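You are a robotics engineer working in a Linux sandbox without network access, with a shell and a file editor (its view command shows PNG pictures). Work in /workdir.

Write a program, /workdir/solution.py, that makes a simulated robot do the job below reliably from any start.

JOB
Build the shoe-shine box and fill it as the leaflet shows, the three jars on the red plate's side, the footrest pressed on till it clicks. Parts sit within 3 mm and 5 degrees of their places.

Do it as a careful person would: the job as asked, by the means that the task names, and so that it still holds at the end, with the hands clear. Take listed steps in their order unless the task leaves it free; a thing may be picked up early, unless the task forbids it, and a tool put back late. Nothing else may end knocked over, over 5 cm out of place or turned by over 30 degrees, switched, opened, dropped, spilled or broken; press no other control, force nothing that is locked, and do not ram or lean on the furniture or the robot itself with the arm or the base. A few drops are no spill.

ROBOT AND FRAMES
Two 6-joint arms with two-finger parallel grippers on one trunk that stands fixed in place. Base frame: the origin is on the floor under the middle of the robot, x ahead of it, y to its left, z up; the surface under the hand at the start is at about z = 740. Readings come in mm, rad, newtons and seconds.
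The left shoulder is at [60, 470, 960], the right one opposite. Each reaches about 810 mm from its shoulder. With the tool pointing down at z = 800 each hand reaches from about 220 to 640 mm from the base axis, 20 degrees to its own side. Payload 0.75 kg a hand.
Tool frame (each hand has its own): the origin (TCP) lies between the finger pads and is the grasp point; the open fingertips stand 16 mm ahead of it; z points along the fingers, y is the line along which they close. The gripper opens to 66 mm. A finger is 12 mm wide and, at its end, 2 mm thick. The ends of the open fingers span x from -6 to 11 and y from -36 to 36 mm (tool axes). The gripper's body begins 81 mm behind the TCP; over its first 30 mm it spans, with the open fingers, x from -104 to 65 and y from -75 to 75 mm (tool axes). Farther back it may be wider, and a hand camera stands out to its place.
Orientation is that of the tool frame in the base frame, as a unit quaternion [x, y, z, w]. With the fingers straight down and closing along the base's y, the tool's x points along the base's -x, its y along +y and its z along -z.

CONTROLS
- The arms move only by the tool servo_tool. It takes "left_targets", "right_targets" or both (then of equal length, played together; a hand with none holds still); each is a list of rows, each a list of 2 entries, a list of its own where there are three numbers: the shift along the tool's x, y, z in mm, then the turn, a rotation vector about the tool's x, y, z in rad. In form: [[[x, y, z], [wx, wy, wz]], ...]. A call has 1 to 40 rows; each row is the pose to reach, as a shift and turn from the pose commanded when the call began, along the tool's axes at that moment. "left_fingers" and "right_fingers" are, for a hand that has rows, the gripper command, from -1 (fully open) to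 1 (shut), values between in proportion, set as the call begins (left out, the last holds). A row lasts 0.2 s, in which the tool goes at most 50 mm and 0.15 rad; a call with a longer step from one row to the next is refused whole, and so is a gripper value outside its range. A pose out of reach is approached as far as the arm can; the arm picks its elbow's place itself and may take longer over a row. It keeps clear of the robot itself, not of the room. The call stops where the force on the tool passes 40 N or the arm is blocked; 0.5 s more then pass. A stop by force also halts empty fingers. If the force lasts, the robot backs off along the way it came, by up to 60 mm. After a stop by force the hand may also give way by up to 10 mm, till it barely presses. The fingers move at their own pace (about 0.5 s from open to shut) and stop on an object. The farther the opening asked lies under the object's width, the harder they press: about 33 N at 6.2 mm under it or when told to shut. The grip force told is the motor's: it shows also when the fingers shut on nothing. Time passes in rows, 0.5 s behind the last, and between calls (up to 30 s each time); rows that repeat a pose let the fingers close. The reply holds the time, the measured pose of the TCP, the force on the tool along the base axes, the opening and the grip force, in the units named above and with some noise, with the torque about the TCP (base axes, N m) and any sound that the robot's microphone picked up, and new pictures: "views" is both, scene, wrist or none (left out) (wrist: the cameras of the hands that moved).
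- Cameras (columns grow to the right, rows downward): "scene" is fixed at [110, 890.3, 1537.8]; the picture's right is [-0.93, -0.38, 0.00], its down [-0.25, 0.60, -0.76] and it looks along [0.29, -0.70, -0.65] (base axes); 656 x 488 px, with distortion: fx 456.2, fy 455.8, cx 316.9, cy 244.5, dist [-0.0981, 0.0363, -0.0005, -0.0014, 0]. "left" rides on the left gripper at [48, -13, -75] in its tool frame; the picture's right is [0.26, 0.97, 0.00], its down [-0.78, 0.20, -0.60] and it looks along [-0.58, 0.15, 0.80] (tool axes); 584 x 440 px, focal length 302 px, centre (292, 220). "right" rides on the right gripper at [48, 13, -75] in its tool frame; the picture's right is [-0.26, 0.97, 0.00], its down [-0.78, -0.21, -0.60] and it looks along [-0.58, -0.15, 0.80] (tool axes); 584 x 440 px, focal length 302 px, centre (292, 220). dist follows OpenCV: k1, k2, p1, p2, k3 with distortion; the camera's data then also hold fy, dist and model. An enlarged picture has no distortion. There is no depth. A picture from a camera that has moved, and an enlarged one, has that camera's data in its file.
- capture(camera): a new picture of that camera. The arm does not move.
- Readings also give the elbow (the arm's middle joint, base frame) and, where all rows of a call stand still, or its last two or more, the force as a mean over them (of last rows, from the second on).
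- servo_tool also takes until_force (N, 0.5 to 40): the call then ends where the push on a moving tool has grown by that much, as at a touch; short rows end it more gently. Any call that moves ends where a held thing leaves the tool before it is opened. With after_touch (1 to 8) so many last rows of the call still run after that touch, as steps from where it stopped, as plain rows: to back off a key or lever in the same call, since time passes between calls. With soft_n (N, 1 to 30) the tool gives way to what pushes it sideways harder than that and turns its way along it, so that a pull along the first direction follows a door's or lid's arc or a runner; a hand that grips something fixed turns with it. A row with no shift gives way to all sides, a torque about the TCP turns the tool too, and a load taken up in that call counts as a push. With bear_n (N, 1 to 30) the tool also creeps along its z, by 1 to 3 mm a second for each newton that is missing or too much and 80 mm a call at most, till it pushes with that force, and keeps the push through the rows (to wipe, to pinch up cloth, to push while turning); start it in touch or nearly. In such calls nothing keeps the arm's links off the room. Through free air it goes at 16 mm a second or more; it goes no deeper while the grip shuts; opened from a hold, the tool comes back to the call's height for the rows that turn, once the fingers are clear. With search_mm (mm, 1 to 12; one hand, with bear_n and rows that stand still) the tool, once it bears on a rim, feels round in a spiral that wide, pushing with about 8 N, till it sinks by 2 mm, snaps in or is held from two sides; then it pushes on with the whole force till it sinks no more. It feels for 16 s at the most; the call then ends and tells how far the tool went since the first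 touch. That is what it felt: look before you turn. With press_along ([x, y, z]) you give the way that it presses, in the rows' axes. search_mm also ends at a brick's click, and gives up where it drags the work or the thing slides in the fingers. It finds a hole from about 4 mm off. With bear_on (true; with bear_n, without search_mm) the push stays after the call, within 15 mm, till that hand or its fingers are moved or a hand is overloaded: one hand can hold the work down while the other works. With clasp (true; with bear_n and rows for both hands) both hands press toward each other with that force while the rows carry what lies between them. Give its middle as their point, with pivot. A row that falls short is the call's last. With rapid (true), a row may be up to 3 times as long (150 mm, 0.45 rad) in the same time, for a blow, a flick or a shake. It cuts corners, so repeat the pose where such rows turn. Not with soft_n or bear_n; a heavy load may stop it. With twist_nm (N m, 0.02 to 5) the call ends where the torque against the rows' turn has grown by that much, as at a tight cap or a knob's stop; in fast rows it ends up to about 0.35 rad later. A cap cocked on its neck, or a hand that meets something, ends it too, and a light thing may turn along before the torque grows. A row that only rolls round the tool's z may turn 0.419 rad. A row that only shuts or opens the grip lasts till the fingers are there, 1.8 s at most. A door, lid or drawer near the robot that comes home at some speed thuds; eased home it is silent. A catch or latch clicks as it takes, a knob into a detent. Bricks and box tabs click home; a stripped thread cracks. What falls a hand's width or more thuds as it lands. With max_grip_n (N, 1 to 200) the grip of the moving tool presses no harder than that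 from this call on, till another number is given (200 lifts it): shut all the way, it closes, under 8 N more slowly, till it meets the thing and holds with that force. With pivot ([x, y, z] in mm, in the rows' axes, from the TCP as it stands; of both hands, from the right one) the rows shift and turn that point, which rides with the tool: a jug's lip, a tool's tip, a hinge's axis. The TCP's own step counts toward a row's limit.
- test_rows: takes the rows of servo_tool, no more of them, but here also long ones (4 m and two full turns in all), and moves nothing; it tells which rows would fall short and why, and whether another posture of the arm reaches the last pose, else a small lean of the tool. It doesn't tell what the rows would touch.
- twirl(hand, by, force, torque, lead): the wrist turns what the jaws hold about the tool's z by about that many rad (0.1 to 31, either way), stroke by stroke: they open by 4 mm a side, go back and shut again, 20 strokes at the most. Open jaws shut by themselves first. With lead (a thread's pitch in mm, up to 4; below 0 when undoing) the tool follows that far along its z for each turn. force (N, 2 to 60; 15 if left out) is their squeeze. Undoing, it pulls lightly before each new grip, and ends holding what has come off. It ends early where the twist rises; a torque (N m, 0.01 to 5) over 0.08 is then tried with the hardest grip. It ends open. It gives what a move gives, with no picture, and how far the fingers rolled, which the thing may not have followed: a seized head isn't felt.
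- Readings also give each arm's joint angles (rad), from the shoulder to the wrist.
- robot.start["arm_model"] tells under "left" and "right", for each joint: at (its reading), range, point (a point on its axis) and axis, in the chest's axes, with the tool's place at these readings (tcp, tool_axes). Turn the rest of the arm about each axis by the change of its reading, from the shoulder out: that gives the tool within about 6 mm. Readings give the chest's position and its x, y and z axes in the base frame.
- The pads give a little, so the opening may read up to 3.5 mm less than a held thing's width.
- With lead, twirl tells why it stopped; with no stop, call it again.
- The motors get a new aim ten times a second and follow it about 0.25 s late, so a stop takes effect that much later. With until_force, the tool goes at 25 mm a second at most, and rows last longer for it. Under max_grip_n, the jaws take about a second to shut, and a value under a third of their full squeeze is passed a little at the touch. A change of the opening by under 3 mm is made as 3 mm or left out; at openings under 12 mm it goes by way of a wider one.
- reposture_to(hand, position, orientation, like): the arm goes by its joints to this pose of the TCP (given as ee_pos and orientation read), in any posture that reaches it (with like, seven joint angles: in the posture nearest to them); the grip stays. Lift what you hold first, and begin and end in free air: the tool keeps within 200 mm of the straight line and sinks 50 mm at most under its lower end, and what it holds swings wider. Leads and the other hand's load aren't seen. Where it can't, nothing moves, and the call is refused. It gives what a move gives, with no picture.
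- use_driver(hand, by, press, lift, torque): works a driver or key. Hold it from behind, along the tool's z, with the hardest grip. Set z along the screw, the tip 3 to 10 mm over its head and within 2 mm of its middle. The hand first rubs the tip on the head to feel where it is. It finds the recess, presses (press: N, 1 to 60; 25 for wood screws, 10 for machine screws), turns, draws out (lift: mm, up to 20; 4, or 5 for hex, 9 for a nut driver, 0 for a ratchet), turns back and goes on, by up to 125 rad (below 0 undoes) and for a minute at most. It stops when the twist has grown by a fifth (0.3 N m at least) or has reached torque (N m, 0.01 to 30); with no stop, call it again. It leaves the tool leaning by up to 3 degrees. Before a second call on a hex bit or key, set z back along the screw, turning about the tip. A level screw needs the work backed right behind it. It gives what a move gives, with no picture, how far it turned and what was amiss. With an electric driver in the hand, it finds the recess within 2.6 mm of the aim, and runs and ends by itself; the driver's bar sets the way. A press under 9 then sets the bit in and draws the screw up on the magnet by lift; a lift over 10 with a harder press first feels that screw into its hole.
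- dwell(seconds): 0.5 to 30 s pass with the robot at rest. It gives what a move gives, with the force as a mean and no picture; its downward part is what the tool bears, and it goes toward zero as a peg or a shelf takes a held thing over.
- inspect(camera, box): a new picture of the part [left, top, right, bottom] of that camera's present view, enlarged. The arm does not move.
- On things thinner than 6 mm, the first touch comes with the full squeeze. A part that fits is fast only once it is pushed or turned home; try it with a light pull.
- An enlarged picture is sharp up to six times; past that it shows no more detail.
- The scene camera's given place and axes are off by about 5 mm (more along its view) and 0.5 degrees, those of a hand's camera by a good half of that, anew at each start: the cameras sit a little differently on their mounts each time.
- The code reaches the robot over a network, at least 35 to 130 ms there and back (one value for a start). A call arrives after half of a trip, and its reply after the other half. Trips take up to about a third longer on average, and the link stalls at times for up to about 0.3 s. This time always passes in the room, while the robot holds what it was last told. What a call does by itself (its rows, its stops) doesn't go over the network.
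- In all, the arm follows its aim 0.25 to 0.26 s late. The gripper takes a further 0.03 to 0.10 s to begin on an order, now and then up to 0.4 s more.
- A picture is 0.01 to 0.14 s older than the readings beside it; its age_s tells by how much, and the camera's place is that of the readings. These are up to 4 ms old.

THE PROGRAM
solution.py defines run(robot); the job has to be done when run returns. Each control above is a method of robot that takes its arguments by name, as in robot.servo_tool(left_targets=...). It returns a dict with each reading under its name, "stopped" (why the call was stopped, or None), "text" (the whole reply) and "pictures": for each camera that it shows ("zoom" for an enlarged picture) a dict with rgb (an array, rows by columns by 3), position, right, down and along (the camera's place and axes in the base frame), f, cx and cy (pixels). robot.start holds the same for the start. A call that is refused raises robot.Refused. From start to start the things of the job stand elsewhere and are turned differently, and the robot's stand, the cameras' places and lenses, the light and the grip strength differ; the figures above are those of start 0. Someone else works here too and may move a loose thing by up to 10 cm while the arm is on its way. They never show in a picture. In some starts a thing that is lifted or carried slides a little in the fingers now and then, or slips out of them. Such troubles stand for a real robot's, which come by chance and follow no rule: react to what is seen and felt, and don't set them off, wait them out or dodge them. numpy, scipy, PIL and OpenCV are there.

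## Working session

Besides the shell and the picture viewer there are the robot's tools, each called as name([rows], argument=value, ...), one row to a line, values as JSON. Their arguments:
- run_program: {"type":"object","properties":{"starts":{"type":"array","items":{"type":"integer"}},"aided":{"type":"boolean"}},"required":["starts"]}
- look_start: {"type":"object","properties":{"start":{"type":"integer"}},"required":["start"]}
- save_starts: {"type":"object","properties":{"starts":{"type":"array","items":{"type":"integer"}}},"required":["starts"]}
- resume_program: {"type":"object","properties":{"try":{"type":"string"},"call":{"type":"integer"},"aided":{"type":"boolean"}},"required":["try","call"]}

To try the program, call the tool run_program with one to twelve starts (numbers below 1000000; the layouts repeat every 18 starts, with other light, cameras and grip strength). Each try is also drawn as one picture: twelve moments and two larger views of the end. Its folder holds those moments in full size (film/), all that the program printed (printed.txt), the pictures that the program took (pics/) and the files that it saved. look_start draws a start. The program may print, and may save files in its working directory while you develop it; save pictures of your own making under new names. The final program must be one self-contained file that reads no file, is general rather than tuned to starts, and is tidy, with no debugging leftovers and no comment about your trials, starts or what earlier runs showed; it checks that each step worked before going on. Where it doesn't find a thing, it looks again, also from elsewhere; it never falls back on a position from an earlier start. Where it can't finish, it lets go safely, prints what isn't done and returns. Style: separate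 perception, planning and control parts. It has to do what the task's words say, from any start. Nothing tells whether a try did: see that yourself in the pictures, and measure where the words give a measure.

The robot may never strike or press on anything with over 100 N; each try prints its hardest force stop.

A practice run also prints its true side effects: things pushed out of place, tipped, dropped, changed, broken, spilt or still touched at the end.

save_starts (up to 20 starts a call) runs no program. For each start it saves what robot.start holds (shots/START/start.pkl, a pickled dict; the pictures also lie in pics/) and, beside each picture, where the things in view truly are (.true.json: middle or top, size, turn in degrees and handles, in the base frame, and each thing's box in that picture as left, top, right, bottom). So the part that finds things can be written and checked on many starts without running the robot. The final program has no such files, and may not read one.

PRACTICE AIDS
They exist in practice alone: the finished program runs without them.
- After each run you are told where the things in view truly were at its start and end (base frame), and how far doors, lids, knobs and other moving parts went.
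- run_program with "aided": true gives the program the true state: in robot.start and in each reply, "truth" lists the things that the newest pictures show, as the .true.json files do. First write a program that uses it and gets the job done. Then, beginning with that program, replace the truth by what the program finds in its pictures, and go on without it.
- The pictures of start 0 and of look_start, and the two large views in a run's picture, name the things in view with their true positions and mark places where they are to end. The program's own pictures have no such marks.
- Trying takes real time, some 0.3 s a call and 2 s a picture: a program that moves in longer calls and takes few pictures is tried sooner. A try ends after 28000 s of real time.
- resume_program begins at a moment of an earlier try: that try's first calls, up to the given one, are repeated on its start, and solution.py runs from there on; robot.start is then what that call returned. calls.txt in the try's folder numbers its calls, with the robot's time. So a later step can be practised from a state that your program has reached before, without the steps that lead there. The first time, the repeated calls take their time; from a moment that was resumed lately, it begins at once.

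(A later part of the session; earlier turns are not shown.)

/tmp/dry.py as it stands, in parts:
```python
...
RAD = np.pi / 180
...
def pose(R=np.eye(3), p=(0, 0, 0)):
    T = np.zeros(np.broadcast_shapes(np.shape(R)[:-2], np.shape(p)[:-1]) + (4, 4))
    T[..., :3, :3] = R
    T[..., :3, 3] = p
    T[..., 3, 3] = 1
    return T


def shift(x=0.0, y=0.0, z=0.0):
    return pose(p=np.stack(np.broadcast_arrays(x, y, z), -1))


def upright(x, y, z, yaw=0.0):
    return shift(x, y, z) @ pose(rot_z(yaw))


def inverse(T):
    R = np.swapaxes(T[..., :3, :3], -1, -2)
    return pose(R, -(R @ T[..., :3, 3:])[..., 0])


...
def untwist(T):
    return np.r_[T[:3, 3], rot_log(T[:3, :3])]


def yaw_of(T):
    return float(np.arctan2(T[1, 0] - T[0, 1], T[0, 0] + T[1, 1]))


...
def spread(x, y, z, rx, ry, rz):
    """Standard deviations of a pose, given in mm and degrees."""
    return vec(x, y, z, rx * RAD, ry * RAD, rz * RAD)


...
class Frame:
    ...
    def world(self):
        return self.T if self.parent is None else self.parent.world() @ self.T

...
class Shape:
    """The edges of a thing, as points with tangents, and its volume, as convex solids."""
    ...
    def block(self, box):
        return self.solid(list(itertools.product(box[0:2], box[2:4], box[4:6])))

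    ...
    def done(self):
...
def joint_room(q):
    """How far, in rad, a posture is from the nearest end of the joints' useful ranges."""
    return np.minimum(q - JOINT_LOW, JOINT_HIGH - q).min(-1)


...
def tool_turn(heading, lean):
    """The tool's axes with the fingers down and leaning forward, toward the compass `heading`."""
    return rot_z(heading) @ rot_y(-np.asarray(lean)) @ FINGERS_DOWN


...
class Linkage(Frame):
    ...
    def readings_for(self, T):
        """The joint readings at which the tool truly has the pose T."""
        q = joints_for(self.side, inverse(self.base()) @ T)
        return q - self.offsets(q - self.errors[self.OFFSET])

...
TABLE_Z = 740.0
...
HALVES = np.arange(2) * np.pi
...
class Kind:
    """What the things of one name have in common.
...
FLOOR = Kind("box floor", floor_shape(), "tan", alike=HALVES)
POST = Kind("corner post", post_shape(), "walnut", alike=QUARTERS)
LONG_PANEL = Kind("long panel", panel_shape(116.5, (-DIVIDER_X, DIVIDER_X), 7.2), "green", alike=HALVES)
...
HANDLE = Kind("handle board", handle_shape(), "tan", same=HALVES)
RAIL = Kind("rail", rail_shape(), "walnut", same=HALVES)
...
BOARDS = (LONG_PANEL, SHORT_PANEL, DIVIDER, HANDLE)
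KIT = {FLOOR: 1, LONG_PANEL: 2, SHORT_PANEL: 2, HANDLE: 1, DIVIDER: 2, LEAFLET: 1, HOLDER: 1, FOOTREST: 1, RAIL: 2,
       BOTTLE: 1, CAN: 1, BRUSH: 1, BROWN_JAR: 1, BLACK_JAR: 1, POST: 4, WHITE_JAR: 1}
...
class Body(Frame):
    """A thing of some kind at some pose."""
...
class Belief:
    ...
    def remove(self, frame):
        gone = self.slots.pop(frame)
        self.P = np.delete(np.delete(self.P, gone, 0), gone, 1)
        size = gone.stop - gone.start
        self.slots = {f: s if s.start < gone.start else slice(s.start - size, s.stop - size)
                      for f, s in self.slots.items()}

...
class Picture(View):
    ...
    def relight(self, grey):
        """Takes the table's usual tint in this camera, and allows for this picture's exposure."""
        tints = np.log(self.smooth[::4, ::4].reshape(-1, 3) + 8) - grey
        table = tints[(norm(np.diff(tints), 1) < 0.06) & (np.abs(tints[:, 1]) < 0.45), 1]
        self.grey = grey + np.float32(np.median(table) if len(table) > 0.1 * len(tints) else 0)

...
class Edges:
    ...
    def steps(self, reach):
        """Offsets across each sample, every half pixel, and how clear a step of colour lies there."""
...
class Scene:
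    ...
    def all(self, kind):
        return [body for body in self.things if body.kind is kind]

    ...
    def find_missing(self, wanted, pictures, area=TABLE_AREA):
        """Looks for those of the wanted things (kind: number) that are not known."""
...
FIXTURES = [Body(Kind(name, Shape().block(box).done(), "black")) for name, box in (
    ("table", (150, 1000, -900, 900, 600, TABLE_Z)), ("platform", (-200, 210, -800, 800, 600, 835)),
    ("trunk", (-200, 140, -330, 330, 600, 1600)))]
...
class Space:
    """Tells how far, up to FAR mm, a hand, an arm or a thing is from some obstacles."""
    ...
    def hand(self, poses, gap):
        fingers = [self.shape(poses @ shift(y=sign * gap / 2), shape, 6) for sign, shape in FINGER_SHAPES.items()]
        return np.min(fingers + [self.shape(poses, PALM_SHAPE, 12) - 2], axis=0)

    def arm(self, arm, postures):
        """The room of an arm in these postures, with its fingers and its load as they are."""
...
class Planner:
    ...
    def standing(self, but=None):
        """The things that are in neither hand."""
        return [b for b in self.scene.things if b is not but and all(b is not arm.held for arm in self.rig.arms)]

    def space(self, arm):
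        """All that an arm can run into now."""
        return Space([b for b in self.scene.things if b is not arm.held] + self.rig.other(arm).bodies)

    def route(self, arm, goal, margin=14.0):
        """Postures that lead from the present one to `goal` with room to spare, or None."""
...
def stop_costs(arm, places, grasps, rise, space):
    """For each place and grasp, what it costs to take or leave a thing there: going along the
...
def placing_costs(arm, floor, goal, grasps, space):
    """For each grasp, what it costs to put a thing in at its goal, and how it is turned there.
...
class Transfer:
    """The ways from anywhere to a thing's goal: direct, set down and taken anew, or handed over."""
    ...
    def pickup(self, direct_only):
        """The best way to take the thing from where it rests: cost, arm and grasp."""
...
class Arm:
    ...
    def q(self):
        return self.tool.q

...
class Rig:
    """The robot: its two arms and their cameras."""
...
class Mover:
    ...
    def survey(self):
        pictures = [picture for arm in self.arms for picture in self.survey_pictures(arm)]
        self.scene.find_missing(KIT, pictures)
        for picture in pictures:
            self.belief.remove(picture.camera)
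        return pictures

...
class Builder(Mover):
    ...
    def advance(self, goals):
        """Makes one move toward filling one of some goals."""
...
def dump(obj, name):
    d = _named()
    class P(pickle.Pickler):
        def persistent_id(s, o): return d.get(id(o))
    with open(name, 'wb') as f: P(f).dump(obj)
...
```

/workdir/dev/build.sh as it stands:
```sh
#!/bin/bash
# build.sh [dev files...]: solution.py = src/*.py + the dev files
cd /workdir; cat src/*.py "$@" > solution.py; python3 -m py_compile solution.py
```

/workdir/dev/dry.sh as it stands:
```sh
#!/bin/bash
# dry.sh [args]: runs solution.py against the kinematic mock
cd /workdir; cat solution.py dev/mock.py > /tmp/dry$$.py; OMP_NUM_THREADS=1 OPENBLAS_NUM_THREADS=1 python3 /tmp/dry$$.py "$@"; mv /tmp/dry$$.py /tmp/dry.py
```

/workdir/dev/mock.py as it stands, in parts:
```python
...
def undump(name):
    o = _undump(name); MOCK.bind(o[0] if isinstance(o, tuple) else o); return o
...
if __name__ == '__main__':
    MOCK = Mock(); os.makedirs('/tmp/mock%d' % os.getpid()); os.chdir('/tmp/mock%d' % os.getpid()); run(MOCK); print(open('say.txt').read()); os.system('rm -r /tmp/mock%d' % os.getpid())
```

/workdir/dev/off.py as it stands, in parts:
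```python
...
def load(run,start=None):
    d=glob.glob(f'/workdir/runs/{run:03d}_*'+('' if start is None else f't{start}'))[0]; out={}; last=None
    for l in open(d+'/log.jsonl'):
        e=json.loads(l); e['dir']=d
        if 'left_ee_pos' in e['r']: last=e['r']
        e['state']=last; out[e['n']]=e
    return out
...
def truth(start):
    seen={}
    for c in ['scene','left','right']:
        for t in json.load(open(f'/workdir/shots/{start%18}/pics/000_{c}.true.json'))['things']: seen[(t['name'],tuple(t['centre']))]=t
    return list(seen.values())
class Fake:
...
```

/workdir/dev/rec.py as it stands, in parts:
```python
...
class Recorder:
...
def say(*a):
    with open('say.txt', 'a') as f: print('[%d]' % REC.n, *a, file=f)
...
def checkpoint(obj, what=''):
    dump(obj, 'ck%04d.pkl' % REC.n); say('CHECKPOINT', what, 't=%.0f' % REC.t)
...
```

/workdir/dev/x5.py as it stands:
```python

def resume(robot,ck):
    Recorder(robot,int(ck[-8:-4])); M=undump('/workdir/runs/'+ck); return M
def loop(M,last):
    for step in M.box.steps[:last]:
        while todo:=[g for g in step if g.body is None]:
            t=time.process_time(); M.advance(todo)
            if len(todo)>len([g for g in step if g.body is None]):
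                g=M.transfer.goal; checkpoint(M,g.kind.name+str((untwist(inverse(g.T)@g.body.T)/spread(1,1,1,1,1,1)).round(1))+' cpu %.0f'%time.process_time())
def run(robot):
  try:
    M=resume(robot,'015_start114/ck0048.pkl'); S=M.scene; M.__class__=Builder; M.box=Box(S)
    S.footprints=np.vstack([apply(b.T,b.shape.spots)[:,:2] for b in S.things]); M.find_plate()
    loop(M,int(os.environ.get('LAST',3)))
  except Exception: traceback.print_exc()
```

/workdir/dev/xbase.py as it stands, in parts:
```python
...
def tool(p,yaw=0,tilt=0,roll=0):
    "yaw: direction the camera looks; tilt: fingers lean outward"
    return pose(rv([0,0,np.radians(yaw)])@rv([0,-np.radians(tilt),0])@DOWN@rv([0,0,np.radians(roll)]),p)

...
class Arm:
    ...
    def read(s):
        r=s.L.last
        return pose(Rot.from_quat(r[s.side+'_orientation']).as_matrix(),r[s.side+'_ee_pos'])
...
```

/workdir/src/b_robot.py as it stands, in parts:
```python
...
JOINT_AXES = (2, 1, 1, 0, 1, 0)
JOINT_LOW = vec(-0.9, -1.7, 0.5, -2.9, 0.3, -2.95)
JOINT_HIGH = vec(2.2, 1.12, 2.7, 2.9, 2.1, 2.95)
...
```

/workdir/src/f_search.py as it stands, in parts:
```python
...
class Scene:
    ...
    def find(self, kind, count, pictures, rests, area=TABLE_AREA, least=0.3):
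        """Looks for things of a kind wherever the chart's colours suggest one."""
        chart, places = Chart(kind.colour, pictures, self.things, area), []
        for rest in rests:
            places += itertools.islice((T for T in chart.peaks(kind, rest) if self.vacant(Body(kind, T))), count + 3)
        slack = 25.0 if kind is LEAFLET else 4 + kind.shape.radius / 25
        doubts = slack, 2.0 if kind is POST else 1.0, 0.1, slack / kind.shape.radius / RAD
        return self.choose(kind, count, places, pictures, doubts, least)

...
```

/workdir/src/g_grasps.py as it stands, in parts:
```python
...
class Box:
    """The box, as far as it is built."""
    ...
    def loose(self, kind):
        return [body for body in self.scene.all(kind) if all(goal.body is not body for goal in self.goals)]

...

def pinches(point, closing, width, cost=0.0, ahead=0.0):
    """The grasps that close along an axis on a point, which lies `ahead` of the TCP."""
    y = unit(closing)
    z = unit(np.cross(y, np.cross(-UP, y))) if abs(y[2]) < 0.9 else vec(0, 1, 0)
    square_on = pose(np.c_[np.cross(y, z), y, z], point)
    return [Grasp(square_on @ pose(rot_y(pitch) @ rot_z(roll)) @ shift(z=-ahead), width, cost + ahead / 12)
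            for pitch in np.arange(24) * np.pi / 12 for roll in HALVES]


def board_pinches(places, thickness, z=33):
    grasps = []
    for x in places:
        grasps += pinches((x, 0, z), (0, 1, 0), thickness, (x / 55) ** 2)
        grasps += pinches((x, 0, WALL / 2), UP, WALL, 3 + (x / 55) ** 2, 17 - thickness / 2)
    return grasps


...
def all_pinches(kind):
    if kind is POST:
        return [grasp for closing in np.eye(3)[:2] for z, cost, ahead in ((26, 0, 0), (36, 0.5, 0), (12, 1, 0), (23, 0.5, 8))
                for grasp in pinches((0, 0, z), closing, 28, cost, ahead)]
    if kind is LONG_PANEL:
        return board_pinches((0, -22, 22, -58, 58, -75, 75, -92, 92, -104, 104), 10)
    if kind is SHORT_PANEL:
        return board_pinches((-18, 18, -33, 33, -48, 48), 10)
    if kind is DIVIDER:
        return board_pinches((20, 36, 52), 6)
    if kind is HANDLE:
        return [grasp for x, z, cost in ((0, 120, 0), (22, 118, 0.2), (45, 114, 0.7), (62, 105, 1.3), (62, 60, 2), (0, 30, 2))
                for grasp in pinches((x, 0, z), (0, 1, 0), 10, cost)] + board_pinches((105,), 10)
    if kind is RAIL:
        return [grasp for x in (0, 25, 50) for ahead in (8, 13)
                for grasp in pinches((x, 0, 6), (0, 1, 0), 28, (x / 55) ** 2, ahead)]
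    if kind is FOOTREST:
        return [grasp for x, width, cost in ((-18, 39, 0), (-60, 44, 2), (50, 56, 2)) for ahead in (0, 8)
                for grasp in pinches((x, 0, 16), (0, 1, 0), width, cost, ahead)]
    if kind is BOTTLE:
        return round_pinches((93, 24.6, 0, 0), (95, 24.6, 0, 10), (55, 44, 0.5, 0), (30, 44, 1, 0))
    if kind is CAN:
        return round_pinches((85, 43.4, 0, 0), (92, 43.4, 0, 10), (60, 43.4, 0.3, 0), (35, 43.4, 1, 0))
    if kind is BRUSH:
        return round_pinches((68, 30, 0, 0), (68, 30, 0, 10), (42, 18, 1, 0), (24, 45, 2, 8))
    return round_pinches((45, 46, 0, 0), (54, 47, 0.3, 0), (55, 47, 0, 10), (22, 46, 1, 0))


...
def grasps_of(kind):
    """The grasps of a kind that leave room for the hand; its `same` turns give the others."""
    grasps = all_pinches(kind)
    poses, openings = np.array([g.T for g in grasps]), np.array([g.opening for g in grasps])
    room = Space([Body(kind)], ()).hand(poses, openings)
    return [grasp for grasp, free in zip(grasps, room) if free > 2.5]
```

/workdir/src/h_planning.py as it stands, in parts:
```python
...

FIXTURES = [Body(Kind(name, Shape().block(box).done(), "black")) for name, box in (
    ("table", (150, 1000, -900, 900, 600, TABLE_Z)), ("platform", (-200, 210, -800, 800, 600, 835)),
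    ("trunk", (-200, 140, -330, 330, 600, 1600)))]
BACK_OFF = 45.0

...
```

```bash
cd /workdir && sed -i "s#os.system('rm -r /tmp/mock%d' % os.getpid())#os.system('rm -rf /tmp/mock; mv /tmp/mock%d /tmp/mock' % os.getpid())#" dev/mock.py && LAST=9 dev/dry.sh >/dev/null 2>&1; cat > /tmp/q.py <<'E'
exec(open('/workdir/dev/off.py').read())
M=undump(sorted(glob.glob('/tmp/mock/ck*'))[-1]); b=M.box.loose(LONG_PANEL)[0]; arm=M.arms[0]
print([(x.kind.name,x.world()[:3,3].round(),round(yaw_of(x.world())/RAD)) for x in M.scene.things if x.kind in BOARDS])
sp=Space(M.planner.standing(b))
for g in grasps_of(LONG_PANEL):
    T=b.world()@g.T
    if T[2,2]<-.5 and g.width==10 and abs(g.T[0,3])>55:
        r=sp.hand(np.array([T,T@shift(z=-22),T@shift(z=-45)]),g.opening); q=arm.tool.readings_for(np.array([T,T@shift(z=-45)]))
        if r.min()>-3: print(T[:3,3].round(),'z',T[:3,2],'x',T[0,0].round(1),r,joint_room(q),q[0])
E
python3 /tmp/q.py
```

```text
[('long panel', array([513.,  72., 759.]), 88), ('long panel', array([476., 462., 746.]), 0), ('short panel', array([475., 382., 746.]), 0), ('short panel', array([475., 342., 746.]), 0), ('handle board', array([476., 502., 746.]), 0), ('divider', array([474., 262., 746.]), 0), ('divider', array([474., 302., 746.]), 0)]
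[418. 463. 779.] z [ 0.71 -0.01 -0.71] x -0.7 [-2.93  3.52 13.82] [-0.2  -0.19] [ 0.02  0.38  2.59 -3.1   0.64  3.14]
[534. 462. 779.] z [-0.71  0.01 -0.71] x 0.7 [-2.65  3.77 14.08] [-0.32 -0.31] [ 0.01  1.44  0.19  0.02  2.31 -3.13]
[401. 463. 779.] z [ 0.87 -0.01 -0.5 ] x -0.5 [-1.32  4.54  5.  ] [-0.2  -0.19] [ 0.03  0.6   2.71 -3.1   1.23 -3.13]
[401. 463. 779.] z [ 0.71 -0.01 -0.71] x -0.7 [ 1.99  7.59 13.96] [-0.2  -0.19] [ 0.02  0.37  2.65 -3.1   0.69  3.14]
[401. 463. 779.] z [ 0.5  -0.   -0.87] x -0.9 [-0.83  4.89 13.81] [-0.17 -0.24] [ 0.02  0.27  2.51 -3.07  0.19  3.1 ]
[401. 463. 779.] z [ 0.5  -0.   -0.87] x 0.9 [-2.98  4.63 12.19] [-0.17 -0.24] [ 0.02  0.27  2.51 -3.07  0.19 -0.04]
[551. 462. 779.] z [-0.5   0.   -0.87] x -0.9 [-2.76  4.88  8.42] [-0.05 -0.31] [0.01 1.17 0.63 0.02 1.88 0.01]
[551. 462. 779.] z [-0.5   0.   -0.87] x 0.9 [-0.55  5.14 14.09] [-0.18 -0.31] [ 0.01  1.17  0.63  0.02  1.88 -3.13]
[551. 462. 779.] z [-0.71  0.01 -0.71] x 0.7 [ 2.32  7.69 10.82] [-0.32 -0.31] [ 0.    1.44  0.19  0.02  2.32 -3.13]
[384. 463. 779.] z [ 0.87 -0.01 -0.5 ] x -0.5 [-1.   -1.3  -0.18] [-0.2  -0.21] [ 0.03  0.62  2.76 -3.1   1.31 -3.13]
[384. 463. 779.] z [ 0.71 -0.01 -0.71] x -0.7 [ 2.47  8.1  13.93] [-0.2  -0.19] [ 0.03  0.36  2.71 -3.1   0.74  3.14]
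[384. 463. 779.] z [ 0.5  -0.   -0.87] x -0.9 [ 4.55 12.82 19.01] [-0.17 -0.22] [ 0.02  0.25  2.57 -3.07  0.23  3.11]
[384. 463. 779.] z [ 0.5  -0.   -0.87] x 0.9 [ 2.54  5.86 12.49] [-0.17 -0.22] [ 0.02  0.25  2.57 -3.07  0.23 -0.03]
[384. 463. 779.] z [ 0.26 -0.   -0.97] x -1.0 [ 0.33  6.01 12.4 ] [-0.05  0.11] [ 0.02  0.25  2.4  -0.01  0.25  0.04]
[384. 463. 779.] z [ 0.26 -0.   -0.97] x 1.0 [-2.97  6.01 12.23] [-0.15 -0.16] [ 0.02  0.25  2.4  -0.01  0.25 -3.1 ]
[568. 461. 779.] z [-0.26  0.   -0.97] x -1.0 [-2.79  6.33 12.54] [0.15 0.16] [0.01 0.97 0.98 0.02 1.48 0.01]
[568. 461. 779.] z [-0.26  0.   -0.97] x 1.0 [ 0.63  6.33 12.7 ] [-0.18 -0.18] [ 0.01  0.97  0.98  0.02  1.48 -3.13]
[568. 461. 779.] z [-0.5   0.   -0.87] x 0.9 [ 4.91 12.65 18.85] [-0.31 -0.31] [ 0.01  1.39  0.19  0.02  2.1  -3.13]
[372. 463. 779.] z [ 0.71 -0.01 -0.71] x -0.7 [ 6.5  10.56  4.69] [-0.2  -0.19] [ 0.03  0.36  2.75 -3.1   0.77  3.14]
[372. 463. 779.] z [ 0.5  -0.   -0.87] x -0.9 [ 6.5  12.82 19.01] [-0.18 -0.21] [ 0.02  0.23  2.62 -3.08  0.25  3.11]
[372. 463. 779.] z [ 0.5  -0.   -0.87] x 0.9 [-0.65 -1.07 12.5 ] [-0.18 -0.21] [ 0.02  0.23  2.62 -3.08  0.25 -0.03]
[372. 463. 779.] z [ 0.26 -0.   -0.97] x -1.0 [ 6.51 13.4  20.12] [-0.07  0.09] [ 0.02  0.23  2.44 -0.01  0.23  0.04]
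[372. 463. 779.] z [ 0.26 -0.   -0.97] x 1.0 [-2.97 10.56 20.13] [-0.15 -0.16] [ 0.02  0.23  2.44 -0.01  0.23 -3.1 ]
[580. 461. 779.] z [-0.26  0.   -0.97] x -1.0 [-2.77 12.56 20.47] [0.1  0.09] [0.01 1.02 0.86 0.02 1.54 0.01]
[580. 461. 779.] z [-0.26  0.   -0.97] x 1.0 [ 6.86 13.75 20.48] [-0.18 -0.18] [ 0.01  1.02  0.86  0.02  1.54 -3.13]
[580. 461. 779.] z [-0.5   0.   -0.87] x -0.9 [-2.53 -2.54 -2.55] [-0.31 -0.31] [0.   1.39 0.19 0.02 2.1  0.01]
[580. 461. 779.] z [-0.5   0.   -0.87] x 0.9 [ 6.86 12.65 18.84] [-0.31 -0.31] [ 0.    1.39  0.19  0.02  2.1  -3.13]
```

```bash
cd /workdir && mkdir -p runs/scenes && cat > dev/t5.py <<'E'
src=open('/workdir/dev/t2.py').read().split("if __name__")[0]; exec(src)
for start in map(int,sys.argv[1:]):
    rig,S,pics=survey(start)
    for p in pics: p.relight(p.camera.grey)
    S.find_missing(KIT,pics); S.debug=None
    for p in pics: rig.belief.remove(p.camera)
    M=Builder.__new__(Builder); M.rig,M.belief,M.arms,M.scene=rig,rig.belief,rig.arms,S; M.planner=Planner(rig,S); M.box=Box(S); M.transfer=None
    REC=rig.robot; dump(M,'/workdir/runs/scenes/%d_ck0000.pkl'%(start%18))
    h=S.all(HANDLE)[0].world()
    print(start%18,{k.name:n-len(S.all(k)) for k,n in KIT.items() if n!=len(S.all(k))},'handle',h[:2,3].round(),round(yaw_of(h)/RAD),[(b.kind.name[0],round((inverse(h)@b.world())[1,3])) for b in S.things if b.kind in BOARDS[:3]],flush=True)
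E
export OMP_NUM_THREADS=1 OPENBLAS_NUM_THREADS=1; (python3 dev/t5.py 100 101 102 103 104 105 & python3 dev/t5.py 106 107 108 109 110 111; wait); python3 -c "
import pickle;s=pickle.load(open('/workdir/shots/0/start.pkl','rb'));print([j['range'] for j in s['arm_model']['left']['joints']])" 
```

```text
10 {'rail': 1} handle [435. 427.] -6 [('l', -80), ('l', -40), ('s', -120), ('s', -160), ('d', -240), ('d', -201)]
16 {} handle [460. 531.] 1 [('l', -80), ('l', -40), ('s', -120), ('s', -161), ('d', -241), ('d', -201)]
11 {'leaflet': 1} handle [494. 594.] -9 [('l', -81), ('l', -40), ('s', -120), ('s', -161), ('d', -201), ('d', -241)]
17 {'bottle': 1, 'corner post': 1} handle [441. 529.] 3 [('l', -80), ('l', -40), ('s', -121), ('s', -161), ('d', -241), ('d', -201)]
0 {'rail': 1} handle [451. 556.] 0 [('l', -40), ('l', -80), ('s', -120), ('s', -160), ('d', -241), ('d', -201)]
12 {'rail': 1} handle [441. 602.] 5 [('l', -80), ('l', -40), ('s', -121), ('s', -161), ('d', -201), ('d', -241)]
13 {} handle [447. 488.] 0 [('l', -80), ('l', -40), ('s', -120), ('s', -160), ('d', -240), ('d', -200)]
1 {'leaflet': 1} handle [501. 529.] 5 [('l', -80), ('l', -40), ('s', -120), ('s', -160), ('d', -241), ('d', -200)]
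14 {} handle [485. 468.] 1 [('l', -80), ('l', -40), ('s', -120), ('s', -160), ('d', -200), ('d', -241)]
2 {} handle [537. 528.] -15 [('l', -40), ('l', -80), ('s', -120), ('s', -160), ('d', -200), ('d', -241)]
15 {} handle [463. 435.] 9 [('l', -80), ('l', -40), ('s', -120), ('s', -160), ('d', -200), ('d', -241)]
3 {'rail': 1} handle [537. 523.] -5 [('l', -80), ('l', -40), ('s', -120), ('s', -160), ('d', -240), ('d', -200)]Traceback (most recent call last):
  File "<string>", line 2, in <module>
    import pickle;s=pickle.load(open('/workdir/shots/0/start.pkl','rb'));print([j['range'] for j in s['arm_model']['left']['joints']])
                                                                                                    ~~~~~~~~~~~~~~~~~~~~~~^^^^^^^^^^
KeyError: 'joints'
```

```bash
cd /workdir && python3 -c "
import pickle;s=pickle.load(open('/workdir/shots/0/start.pkl','rb'));m=s['arm_model']['left'];print(m.keys()); print(m.get('range'))" | cut -c1-400
```

```text
dict_keys(['at', 'range', 'point', 'axis', 'slides', 'tcp', 'tool_axes'])
[[-3.05433, 3.05433], [-1.81514, 1.22173], [0.0, 0.0], [0.03491, 3.10669], [-3.05433, 3.05433], [-1.8326, 2.19911], [-3.05433, 3.05433]]
```

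```bash
cd /workdir && python3 - <<'E'
s=open('src/g_grasps.py').read()
s=s.replace("def pinches(point, closing, width, cost=0.0, ahead=0.0):","def pinches(point, closing, width, cost=0.0, ahead=0.0, count=24):")
s=s.replace("for pitch in np.arange(24) * np.pi / 12 for roll in HALVES]","for pitch in np.arange(count) * 2 * np.pi / count for roll in HALVES]")
s=s.replace("thickness, (x / 55) ** 2)\n","thickness, (x / 55) ** 2, count=48 if abs(x) > 90 else 24)\n")
s=s.replace("-104, 104","-106, 106")
open('src/g_grasps.py','w').write(s)
s=open('src/b_robot.py').read()
s=s.replace("-2.9, 0.3, -2.95","-2.9, 0.2, -2.95"); open('src/b_robot.py','w').write(s)
E
dev/build.sh dev/rec.py dev/x5.py && time LAST=9 dev/dry.sh 2>&1 | grep -v target | cut -c1-150 | tail -n +17 | tail -70
```

```text
[70] pick corner post right [ 0.    0.   26.    0.    2.62  0.  ]
[81] place
[92] CHECKPOINT corner post[ 0.1  0.1 -0.   0.  -0.   0. ] cpu 4 t=50
[92] pick corner post right [ 0.    0.   26.   -2.08  2.08  0.27]
[103] stage
[113] pick corner post left [ 0.    0.   26.    3.11  0.    0.41]
[123] place
[135] CHECKPOINT corner post[-0. -0. -0.  0. -0. -0.] cpu 13 t=115
[135] pick corner post right [ 0.    0.   26.   -1.93  1.93  0.52]
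[146] stage
[156] pick corner post left [ 0.    0.   26.   -2.08 -2.08 -0.27]
[166] place
[177] CHECKPOINT corner post[-0.2 -0.1 -0.   0.   0.   0. ] cpu 18 t=179
[177] pick long panel left [-92.     0.    33.     0.     3.01   0.  ]
[188] place
[217] CHECKPOINT long panel[-0.1 -0.  -0.   0.   0.  -0. ] cpu 25 t=218
[217] pick long panel left [-106.      0.     33.      0.      3.01    0.  ]
[228] stage
[239] pick long panel left [ 0.    0.   33.   -0.   -2.88 -0.  ]
[248] place
[276] CHECKPOINT long panel[ 0.2 -0.1 -0.   0.   0.  -0. ] cpu 33 t=288
[276] pick short panel left [-18.     0.    33.     0.     3.14   0.  ]
[287] place
[315] CHECKPOINT short panel[-0.1 -0.1 -0.   0.   0.   0. ] cpu 34 t=326
[315] pick short panel left [18.    0.   33.   -0.   -2.88 -0.  ]
[326] stage
[337] pick short panel right [-18.     0.    33.     3.11   0.     0.41]
[349] place
[378] CHECKPOINT short panel[-0.2  0.1 -0.   0.   0.   0. ] cpu 41 t=409
[378] pick divider left [20.    0.   33.    0.    3.14  0.  ]
[389] place
[419] CHECKPOINT divider[ 0.1  0.1 -0.   0.  -0.   0. ] cpu 43 t=458
[419] pick divider left [20.    0.   33.   -0.   -2.88 -0.  ]
[431] place
[459] CHECKPOINT divider[ 0.1  0.1 -0.   0.   0.   0. ] cpu 44 t=504
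[459] pick handle board left [  0.     0.   120.     0.     3.14   0.  ]
[470] place
[499] CHECKPOINT handle board[-0.2  0.  -0.   0.  -0.  -0.1] cpu 46 t=548

real	0m54.860s
user	0m51.686s
sys	0m0.884s
```

```bash
cd /workdir && cat > /tmp/q.py <<'E'
exec(open('/workdir/dev/off.py').read())
M=undump(sorted(glob.glob('/tmp/mock/ck*'))[-1])
print([(x.kind.name,x.world()[:3,3].round(),round(yaw_of(x.world())/RAD)) for x in M.scene.things if x.kind is RAIL])
for b in M.box.loose(RAIL):
  for g in M.box.steps[5]:
    t=Transfer(M.planner,b,g); print([round(v.min(),1) for v in t.direct.values()],[round(stop_costs(a,b.world()@t.turns,t.grasps,30,t.space).min(),1) for a in M.arms],len(t.stages))
E
python3 /tmp/q.py
```

```text
[('rail', array([276., -38., 739.]), 88), ('rail', array([281., 218., 739.]), 90)]
[np.float64(1.0), np.float64(inf)] [np.float64(inf), np.float64(inf)] 2
[np.float64(1.8), np.float64(1.0)] [np.float64(inf), np.float64(inf)] 2
[np.float64(1.0), np.float64(inf)] [np.float64(inf), np.float64(inf)] 2
[np.float64(1.8), np.float64(1.0)] [np.float64(inf), np.float64(inf)] 2
```

resume_program(try="015_start114", call=48)

```text
start 114: the program ran to its end; ended at 180 s after 69 calls; force stops 0; side effects: none; picture: runs/018_start114/film.png
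truly, at the start (base frame, mm): box floor middle [435.0, 77.0, 750.0], turned -92.0 degrees; long green panel middle [473.0, 464.0, 769.0], turned 0.0 degrees; short green panel middle [473.0, 384.0, 769.0], turned 0.0 degrees; slotted divider middle [473.0, 304.0, 769.0], turned 0.0 degrees; brown rail middle [281.0, 218.0, 746.0], turned 0.0 degrees; long green panel middle [473.0, 424.0, 769.0], turned 0.0 degrees; short green panel middle [473.0, 344.0, 769.0], turned 0.0 degrees; slotted divider middle [473.0, 264.0, 769.0], turned 0.0 degrees; brown rail middle [277.0, -38.0, 746.0], turned -2.0 degrees; handle board middle [473.0, 504.0, 813.0], turned 0.0 degrees; corner post middle [661.0, -184.0, 775.0], turned -59.0 degrees; corner post middle [498.0, -420.0, 775.0], turned 52.0 degrees; corner post middle [600.0, -315.0, 775.0], turned 68.0 degrees; corner post middle [444.0, -417.0, 775.0], turned -58.0 degrees; black cream jar middle [571.0, -179.0, 771.0], turned 80.0 degrees; brown cream jar middle [479.0, -177.0, 771.0], turned 42.0 degrees
truly, at the end (base frame, mm): box floor middle [435.0, 77.0, 750.0], turned -91.0 degrees; long green panel middle [473.0, 464.0, 769.0], turned 0.0 degrees; short green panel middle [473.0, 384.0, 769.0], turned 0.0 degrees; slotted divider middle [473.0, 304.0, 769.0], turned 0.0 degrees; brown rail middle [281.0, 218.0, 746.0], turned 0.0 degrees; long green panel middle [473.0, 424.0, 769.0], turned 0.0 degrees; short green panel middle [473.0, 344.0, 769.0], turned 0.0 degrees; slotted divider middle [473.0, 264.0, 769.0], turned 0.0 degrees; brown rail middle [277.0, -38.0, 746.0], turned -2.0 degrees; handle board middle [473.0, 504.0, 813.0], turned 0.0 degrees; corner post middle [661.0, -184.0, 775.0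], turned -59.0 degrees; corner post middle [388.0, 19.0, 795.0], turned -29.0 degrees; corner post middle [510.0, -50.0, 783.0], turned 88.0 degrees; corner post middle [354.0, -46.0, 783.0], turned -2.0 degrees; black cream jar middle [571.0, -179.0, 771.0], turned 80.0 degrees; brown cream jar middle [479.0, -177.0, 771.0], turned 42.0 degrees
Traceback (most recent call last):
  File "solution.py", line 2234, in run
    loop(M,int(os.environ.get('LAST',3)))
    ~~~~^^^^^^^^^^^^^^^^^^^^^^^^^^^^^^^^^
  File "solution.py", line 2227, in loop
    t=time.process_time(); M.advance(todo)
                           ~~~~~~~~~^^^^^^
  File "solution.py", line 2147, in advance
    return self.pick(arm, self.transfer.body, grasp)
           ~~~~~~~~~^^^^^^^^^^^^^^^^^^^^^^^^^^^^^^^^
  File "solution.py", line 1970, in pick
    self.take(arm, body, grasp)
    ~~~~~~~~~^^^^^^^^^^^^^^^^^^
  File "solution.py", line 1954, in take
    self.close_in(arm, body, grasp)
    ~~~~~~~~~~~~~^^^^^^^^^^^^^^^^^^
  File "solution.py", line 1937, in close_in
    self.go(arm, stop)
    ~~~~~~~^^^^^^^^^^^
  File "solution.py", line 1839, in go
    raise Setback(f"the {arm.side} arm finds no way")
<run_path>.Setback: the left arm finds no way
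```

```bash
cd /workdir && cut -c1-170 runs/018_start114/say.txt; grep -v "OK" runs/018_start114/see.txt | cut -c1-140; tail -3 runs/018_start114/log.jsonl | cut -c1-100; tail -1 runs/018_start114/log.jsonl | python3 -c "import json,sys;print(json.load(sys.stdin)['r']['text'][:900])"
```

```text
[51] pick corner post right [ 0.    0.   26.    2.22 -2.22  0.  ]
[62] place
[67] corner post target 8.9 [-0.15  0.12  8.37 -0.15  0.09  8.39] [3.8 3.6 3.3] hand [  -1.2   -0.2   25.  -127.3  126.9   -0.2]
[68] corner post target 1.9 [0.16 0.1  1.86 0.16 0.08 1.87] [-5.2 -8.2  2.8] hand [  -1.2   -0.2   25.  -127.3  126.9   -0.2]
[69] corner post target -3.5 [ 0.5   0.53 -0.29  0.5   0.53 -0.26] [-7.4 -9.8  6.5] hand [  -1.2   -0.2   25.  -127.3  126.9   -0.2]
[73] CHECKPOINT corner post[ 0.1  0.5 -0.5 -0.   0.  -0. ] cpu 4 t=108
[73] pick corner post right [ 0.    0.   26.    0.    2.62  0.  ]
[84] place
[89] corner post target 8.6 [-0.23  1.08 10.33 -0.23  1.06 10.34] [-5.  -4.   5.8] hand [  13.1    0.1   21.4    0.1 -150.1    0.3]
[90] corner post target 3.8 [ 1.   -0.76  7.32  1.   -0.79  7.41] [-3.7 -4.6  6.1] hand [  13.1    0.1   21.4    0.1 -150.1    0.3]
[91] corner post target 0.9 [ 0.13 -0.11  0.95  0.13 -0.1   0.99] [4.8 3.1 2.7] hand [  13.1    0.1   21.4    0.1 -150.1    0.3]
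[95] CHECKPOINT corner post[ 0.3 -0.4 -0.   0.   0.3  0.1] cpu 6 t=138
[95] pick corner post right [ 0.    0.   26.   -2.08  2.08  0.27]
[106] stage
[115] pick corner post left [ 0.    0.   26.    0.    2.88  0.  ]
{"n": 115, "call": "servo_tool", "kw": {"right_targets": [[[-4.3, -0.4, -8.5], [0.0011, -0.0113, 0.0
{"n": 116, "call": "servo_tool", "kw": {"left_fingers": -0.242, "left_targets": [[[0.0, 0.0, -0.0], 
{"n": 117, "call": "servo_tool", "kw": {"right_targets": [[[-0.1, 0.9, 0.0], [-0.0048, -0.0004, 0.00
t: 179.6
left_ee_pos: [279.5, 118.7, 907.1]
left_orientation: [0.163, 0.979, -0.017, 0.12]
left_ft_force: [-0.8, 1.2, 0.4]
left_wrist_torque: [0.0, -0.02, -0.01]
left_finger_gap: 40.9
left_grasp_force: 0.1
left_joint angles: [1.094, 0.188, 0.0, 1.876, -0.216, 0.915, 0.881]
left_elbow: [113.0, 367.9, 1243.0]
right_ee_pos: [331.4, -449.7, 1030.2]
right_orientation: [-0.002, 1.0, 0.001, 0.003]
right_ft_force: [9.1, 1.5, 2.3]
right_wrist_torque: [0.06, -0.23, -0.02]
right_finger_gap: 40.9
right_grasp_force: 0.1
right_joint angles: [0.073, -0.284, 0.0, 1.97, 0.002, 1.45, 0.068]
right_elbow: [33.1, -472.1, 1264.9]
right joints allow a turn about the tool's z of: [2.967, -2.967]
chest position: [-0.0, 0.1, 960.1]
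chest axes: [[1.0, 0.0, 0.0], [0.0, 1.0, 0.0], [0.0, 0.0, 1.0]]
```

View /workdir/start0/pics/000_scene.png

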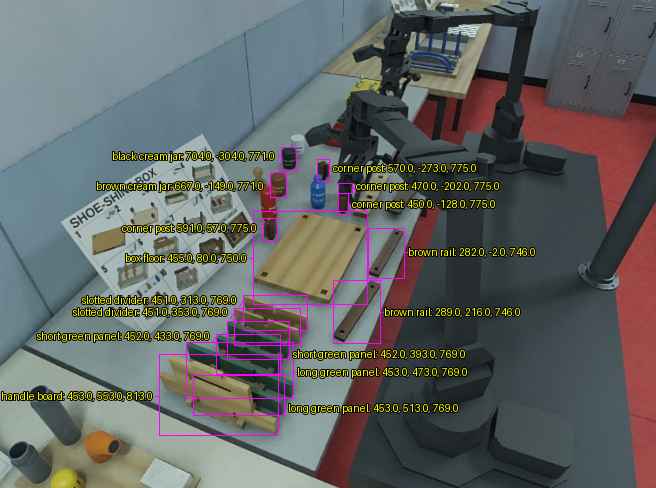

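```bash
cd /workdir && cat > dev/x5.py <<'E'

def resume(robot,ck):
    Recorder(robot,int(ck[-8:-4])); M=undump('/workdir/runs/'+ck); return M
def loop(M,last):
  try:
    for step in M.box.steps[:last]:
        while todo:=[g for g in step if g.body is None]:
            t=time.process_time(); M.advance(todo)
            if len(todo)>len([g for g in step if g.body is None]):
                g=M.transfer.goal; checkpoint(M,g.kind.name+str((untwist(inverse(g.T)@g.body.T)/spread(1,1,1,1,1,1)).round(1))+' cpu %.0f'%time.process_time())
  except Exception as e:
    checkpoint(M,'FAIL '+repr(e)); print(''.join(traceback.format_exc().splitlines(True)[-9:]))
E
cat > dev/x6.py <<'E'
def run(robot):
    M=resume(robot,'018_start114/ck0095.pkl'); loop(M,int(os.environ.get('LAST',3)))
E
dev/build.sh dev/rec.py dev/x5.py dev/x6.py; LAST=1 dev/dry.sh | grep -v target | cut -c1-150
```

```text
  File "/tmp/dry4183.py", line 1954, in take
    self.close_in(arm, body, grasp)
    ~~~~~~~~~~~~~^^^^^^^^^^^^^^^^^^
  File "/tmp/dry4183.py", line 1937, in close_in
    self.go(arm, stop)
    ~~~~~~~^^^^^^^^^^^
  File "/tmp/dry4183.py", line 1839, in go
    raise Setback(f"the {arm.side} arm finds no way")
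Setback: the left arm finds no way

[95] pick corner post right [ 0.    0.   26.   -2.08  2.08  0.27]
[106] stage
[116] pick corner post left [ 0.    0.   26.    3.11  0.    0.41]
[118] CHECKPOINT FAIL Setback('the left arm finds no way') t=32
```

```bash
cd /workdir && cat > /tmp/q.py <<'E'
exec(open('/workdir/dev/off.py').read())
M=undump(sorted(glob.glob('/tmp/mock/ck*'))[-1]); arm=M.arms[0]; t=M.transfer
c,a,g=t.pickup(True); stop=t.body.world()@g.T@shift(z=-99); q=arm.tool.readings_for(stop)
print(arm.q,q,stop[:3,3],M.planner.space(arm).arm(arm,np.linspace(arm.q,q,8)))
for b in M.scene.things+M.arms[1].bodies+FIXTURES:
    r=Space([b],()).arm(arm,np.array([arm.q,q]))
    if r.min()<22: print(b.kind.name,r)
print(M.planner.route(arm,q))
E
python3 /tmp/q.py
```

```text
[ 1.09  0.19  1.88 -0.21  0.92  0.88] [ 1.    0.56  1.37 -0.13  1.   -2.58] [363.82  28.74 883.76] [-36.32 -37.02 -35.18 -33.49 -31.9  -28.98 -27.72 -26.74]
trunk [-36.32 -26.74]
[[ 0.6   0.18  1.71 -0.11  0.84 -1.54]
 [ 1.    0.56  1.37 -0.13  1.   -2.58]]
```

```bash
cd /workdir && python3 - <<'E'
s=open('src/h_planning.py').read()
old=s[s.index("FIXTURES = "):s.index("BACK_OFF =")]
new='''FIXTURES = [Body(Kind(name, Shape().block(box).done(), "black")) for name, box in (
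    ("table", (150, 1000, -900, 900, 600, TABLE_Z)), ("platform", (-200, 200, -800, 800, 600, 828)),
    ("left shoulder", (-20, 135, 395, 545, 600, 1000)), ("right shoulder", (-20, 135, -545, -395, 600, 1000)))]
'''
s=s.replace(old,new); open('src/h_planning.py','w').write(s)
s=open('src/f_search.py').read()
s=s.replace("doubts = slack, 2.0 if kind is POST else 1.0, 0.1,","doubts = slack, {POST: 2.0, FLOOR: 0.1}.get(kind, 0.7), 0.1,"); open('src/f_search.py','w').write(s)
s=open('src/g_grasps.py').read()
s=s.replace("for ahead in (8, 13)","for ahead in (13, 14.5)"); open('src/g_grasps.py','w').write(s)
E
cat > dev/x6.py <<'E'
def run(robot):
    M=resume(robot,'018_start114/ck0095.pkl')
    if isinstance(robot,globals().get('Mock',int)): return loop(M,9)
    arm=M.arms[0]
    for head,z in ((90,755),(-90,755),(90,745)):
        rows=[untwist(inverse(arm.command)@pose(tool_turn(head*RAD,0),(x,218,z))).reshape(2,3).tolist() for x in range(300,225,-8)]
        say(head,z,robot.test_rows(left_targets=rows)['text'][:420])
E
dev/build.sh dev/rec.py dev/x5.py dev/x6.py;  dev/dry.sh | grep -v target | cut -c1-150 | tail -n +28
```

```text
[282] CHECKPOINT long panel[ 0.4 -0.3 -0.   0.  -0.   0.1] cpu 28 t=226
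[282] pick short panel left [-18.     0.    33.     0.     3.14   0.  ]
[293] place
[321] CHECKPOINT short panel[-0.1 -0.2 -0.   0.   0.   0. ] cpu 29 t=265
[321] pick short panel left [-18.    0.   33.    2.9   0.    1.2]
[332] place
[361] CHECKPOINT short panel[ 0.4  0.6 -0.   0.  -0.   0. ] cpu 33 t=308
[361] pick divider left [20.    0.   33.    0.    3.14  0.  ]
[372] place
[400] CHECKPOINT divider[ 0.2  0.5 -0.   0.  -0.   0. ] cpu 35 t=349
[400] pick divider left [20.    0.   33.   -0.   -2.88 -0.  ]
[412] place
[440] CHECKPOINT divider[ 0.3  0.4 -0.  -0.  -0.   0. ] cpu 36 t=394
[440] pick handle board left [  0.     0.   120.     0.     3.14   0.  ]
[451] place
[480] CHECKPOINT handle board[-0.4  0.2 -0.   0.  -0.   0.1] cpu 38 t=439
[480] pick rail left [50.    0.   20.5   3.14  0.    0.  ]
[491] place
[513] CHECKPOINT rail[ 0.   0.1 -0.   0.  -0.   0. ] cpu 41 t=469
[513] pick rail left [32.25  0.   18.56 -0.   -2.62 -0.  ]
[524] place
[548] CHECKPOINT rail[ 0.3  0.6 -0.  -0.   0.   0. ] cpu 45 t=515
[548] pick brown jar right [ 2.5  -4.33 63.66 -1.33 -2.31 -0.36]
[559] place
[570] CHECKPOINT brown jar[-0.1 -0.1 -0.   0.   0.   0. ] cpu 53 t=553
[570] pick black jar right [-1.83 -6.83 62.07 -1.49  1.94  0.62]
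[581] place
[590] CHECKPOINT black jar[ 0.  -0.1 -0.  -0.  -0.  60. ] cpu 62 t=581
[590] pick white jar right [-7.07  0.   62.07  2.9  -0.    1.2 ]
[601] place
[611] CHECKPOINT white jar[  0.   -0.2  -0.   -4.3  -7.3 119.8] cpu 73 t=610
[611] pick brush right [ 0.    0.   68.    0.    3.14  0.  ]
[622] stage
[632] pick brush left [ 0.    0.   68.    3.14  0.    0.  ]
[644] place
[653] CHECKPOINT brush[-0.1  0.1 -0.   0.  -0.  90. ] cpu 90 t=670
[653] pick bottle right [ 0.    0.   93.   -2.46 -1.02 -1.02]
[664] stage
[675] pick bottle left [ 0.    0.   93.    2.64 -1.09  0.71]
[687] CHECKPOINT FAIL Lost('the bottle is not where it was') t=723
```

resume_program(try="018_start114", call=95)

```text
start 114: the program ran to its end; ended at 136 s after 3 calls; force stops 0; side effects: none; picture: runs/019_start114/film.png
truly, at the start (base frame, mm): box floor middle [435.0, 77.0, 750.0], turned -92.0 degrees; long green panel middle [473.0, 464.0, 769.0], turned 0.0 degrees; short green panel middle [473.0, 384.0, 769.0], turned 0.0 degrees; slotted divider middle [473.0, 304.0, 769.0], turned 0.0 degrees; brown rail middle [281.0, 218.0, 746.0], turned 0.0 degrees; long green panel middle [473.0, 424.0, 769.0], turned 0.0 degrees; short green panel middle [473.0, 344.0, 769.0], turned 0.0 degrees; slotted divider middle [473.0, 264.0, 769.0], turned 0.0 degrees; brown rail middle [277.0, -38.0, 746.0], turned -2.0 degrees; handle board middle [473.0, 504.0, 813.0], turned 0.0 degrees; corner post middle [661.0, -184.0, 775.0], turned -59.0 degrees; corner post middle [498.0, -420.0, 775.0], turned 52.0 degrees; corner post middle [600.0, -315.0, 775.0], turned 68.0 degrees; corner post middle [444.0, -417.0, 775.0], turned -58.0 degrees; black cream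 jar middle [571.0, -179.0, 771.0], turned 80.0 degrees; brown cream jar middle [479.0, -177.0, 771.0], turned 42.0 degrees
truly, at the end (base frame, mm): box floor middle [435.0, 77.0, 750.0], turned -92.0 degrees; long green panel middle [473.0, 464.0, 769.0], turned 0.0 degrees; short green panel middle [473.0, 384.0, 769.0], turned 0.0 degrees; slotted divider middle [473.0, 304.0, 769.0], turned 0.0 degrees; brown rail middle [281.0, 218.0, 746.0], turned 0.0 degrees; long green panel middle [473.0, 424.0, 769.0], turned 0.0 degrees; short green panel middle [473.0, 344.0, 769.0], turned 0.0 degrees; slotted divider middle [473.0, 264.0, 769.0], turned 0.0 degrees; brown rail middle [277.0, -38.0, 746.0], turned -2.0 degrees; handle board middle [473.0, 504.0, 813.0], turned 0.0 degrees; corner post middle [661.0, -184.0, 775.0], turned -59.0 degrees; corner post middle [498.0, -420.0, 775.0], turned 52.0 degrees; corner post middle [634.0, -335.0, 754.0], turned 93.0 degrees; black cream jar middle [571.0, -179.0, 771.0], turned 80.0 degrees; brown cream jar middle [479.0, -177.0, 771.0], turned 42.0 degrees; white cream jar middle [745.0, -313.0, 771.0], turned 88.0 degrees
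```

```bash
cd /workdir && cat runs/019_start114/say.txt | cut -c1-400; ls runs/019_start114 runs/019_start114/film; sed -n '75,100p' runs/018_start114/calls.txt | cut -c1-100; head -5 runs/019_start114/calls.txt | cut -c1-100;  sed -n '75,100p' runs/019_start114/calls.txt | cut -c1-100
```

```text
[95] 90 755 left hand would fall short: row 8, 9, 10 (row 8: the arm would meet the robot's body; short by 9.0 mm and 0.0 rad; no clear posture reaches the last pose from here; it does with the tool turned by [0.0, 0.262, 0.0] rad about the base axes)
[95] -90 755 left hand would fall short: row 8, 9, 10 (row 8: the arm would meet the robot's body; short by 9.0 mm and 0.0 rad; no clear posture reaches the last pose from here; it does with the tool turned by [0.0, 0.262, 0.0] rad about the base axes)
[95] 90 745 left hand would fall short: row 8, 9, 10 (row 8: the arm would meet the robot's body; short by 10.0 mm and 0.0 rad; no clear posture reaches the last pose from here; it does with the tool turned by [-0.367, 0.367, 0.0] rad about the base axes)
runs/019_start114:
calls.txt
film
film.png
log.jsonl
pics
printed.txt
say.txt
solution.py

runs/019_start114/film:
00_72s.png
01_79s.png
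02_85s.png
03_91s.png
04_96s.png
05_102s.png
06_108s.png
07_115s.png
08_122s.png
09_129s.png
10_136s.png
11_136s.png
75 112.8 s servo_tool
76 112.9 s capture
77 114.4 s servo_tool
78 114.5 s capture
79 116.1 s servo_tool
80 117.8 s servo_tool
81 117.9 s capture
82 119.4 s servo_tool
83 121.6 s servo_tool
84 121.7 s capture
85 125.6 s servo_tool
86 125.7 s capture
87 125.8 s capture
88 127.3 s servo_tool
89 129.1 s servo_tool
90 130.9 s servo_tool
91 132.9 s servo_tool
92 133.9 s servo_tool
93 135.3 s servo_tool
94 137.5 s servo_tool
95 137.6 s capture
96 143.8 s servo_tool
97 146.4 s servo_tool
98 146.5 s capture
99 148.0 s servo_tool
100 148.0 s capture
1 0.8 s reposture_to
2 2.8 s servo_tool
3 3.6 s reposture_to
4 5.4 s servo_tool
5 5.5 s capture
75 113.7 s servo_tool
76 113.8 s capture
77 115.2 s servo_tool
78 115.3 s capture
79 116.9 s servo_tool
80 118.7 s servo_tool
81 118.8 s capture
82 120.3 s servo_tool
83 122.5 s servo_tool
84 122.5 s capture
85 123.7 s servo_tool
86 123.8 s capture
87 124.0 s capture
88 125.5 s servo_tool
89 127.2 s servo_tool
90 129.1 s servo_tool
91 131.1 s servo_tool
92 132.1 s servo_tool
93 133.4 s servo_tool
94 135.6 s servo_tool
95 135.7 s capture
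96 135.8 s test_rows
97 135.9 s test_rows
98 136.0 s test_rows
```

```bash
cd /workdir && sed -i 's/("platform", (-200, 200, -800, 800, 600, 828))/("platform", (-200, 190, -800, 800, 600, 826))/' src/h_planning.py && cat > dev/p3.py <<'E'
exec(open('/workdir/dev/off.py').read())
st=pickle.load(open('shots/0/start.pkl','rb')); rig=Rig(Fake(st))
def costs(T,only=None):
    built=[Body(FLOOR,T)]; out={}
    for n,g in enumerate(g for s in leaflet_steps() for g in s):
        if only is None or n in only: out[n]=min(placing_costs(a,T,g,grasps_of(g.kind),Space(built))[0].min() for a in rig.arms)
        built.append(Body(g.kind,T@g.T))
    return out
for lay in map(int,sys.argv[1:]):
    tr=truth(lay); t=[t for t in tr if t['name']=='box floor'][0]; T=upright(*t['centre'][:2],760,t['yaw']*RAD)@shift(y=1.5); t0=time.time()
    c=costs(T); bad=[n for n in c if c[n]>4.5]
    gaps=[round(-98-14-(inverse(T)@np.r_[r['centre'],1])[1]*(1 if lay!=12 else -1)) for r in tr if 'rail' in r['name']]
    print(lay,t['centre'][:2],t['yaw'],'gap',gaps,{n:round(float(c[n]),1) for n in bad},*['| %d %s'%(d,[round(float(v),1) for v in costs(shift(-d)@T,bad).values()]) for d in (10,20,30,45) if bad],flush=True)
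E
export OMP_NUM_THREADS=1 OPENBLAS_NUM_THREADS=1; (python3 dev/p3.py 0 1 2 3 4 5 6 7 8 > /tmp/a & python3 dev/p3.py 9 10 11 12 13 14 15 16 17 > /tmp/b; wait); cat /tmp/a /tmp/b
```

```text
0 [455.0, 80.0] -90.0 gap [56, 62] {}
1 [505.0, 80.0] -90.0 gap [46, 46] {16: inf} | 10 [inf] | 20 [inf] | 30 [1.5] | 45 [1.2]
2 [480.0, 93.0] -93.0 gap [45, 55] {}
3 [459.0, 93.0] -93.0 gap [65, 63] {}
4 [494.0, -16.0] -80.0 gap [45, 77] {16: inf} | 10 [inf] | 20 [inf] | 30 [inf] | 45 [3.3]
5 [476.0, 136.0] -88.0 gap [50, 46] {2: inf} | 10 [inf] | 20 [2.6] | 30 [1.9] | 45 [1.5]
6 [435.0, 77.0] -92.0 gap [48, 43] {}
7 [438.0, -13.0] -92.0 gap [43, 27] {}
8 [437.0, -53.0] -92.0 gap [50, 35] {}
9 [457.0, 85.0] -95.0 gap [56, 37] {}
10 [501.0, -3.0] -88.0 gap [97, 120] {5: inf, 16: inf} | 10 [3.4, inf] | 20 [3.0, inf] | 30 [2.6, inf] | 45 [2.1, inf]
11 [498.0, 134.0] -90.0 gap [56, 52] {2: inf} | 10 [inf] | 20 [inf] | 30 [inf] | 45 [2.1]
12 [484.0, 142.0] 81.0 gap [112, 81] {14: inf} | 10 [4.2] | 20 [3.7] | 30 [3.5] | 45 [3.0]
13 [455.0, 30.0] -90.0 gap [44, 48] {}
14 [500.0, 12.0] -84.0 gap [39, 68] {16: inf} | 10 [inf] | 20 [inf] | 30 [inf] | 45 [3.4]
15 [446.0, -17.0] -96.0 gap [64, 37] {}
16 [509.0, 70.0] -93.0 gap [119, 96] {5: 5.7, 16: inf} | 10 [2.9, inf] | 20 [2.4, inf] | 30 [1.7, inf] | 45 [1.2, 1.6]
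17 [455.0, 80.0] -90.0 gap [56, 58] {}
```

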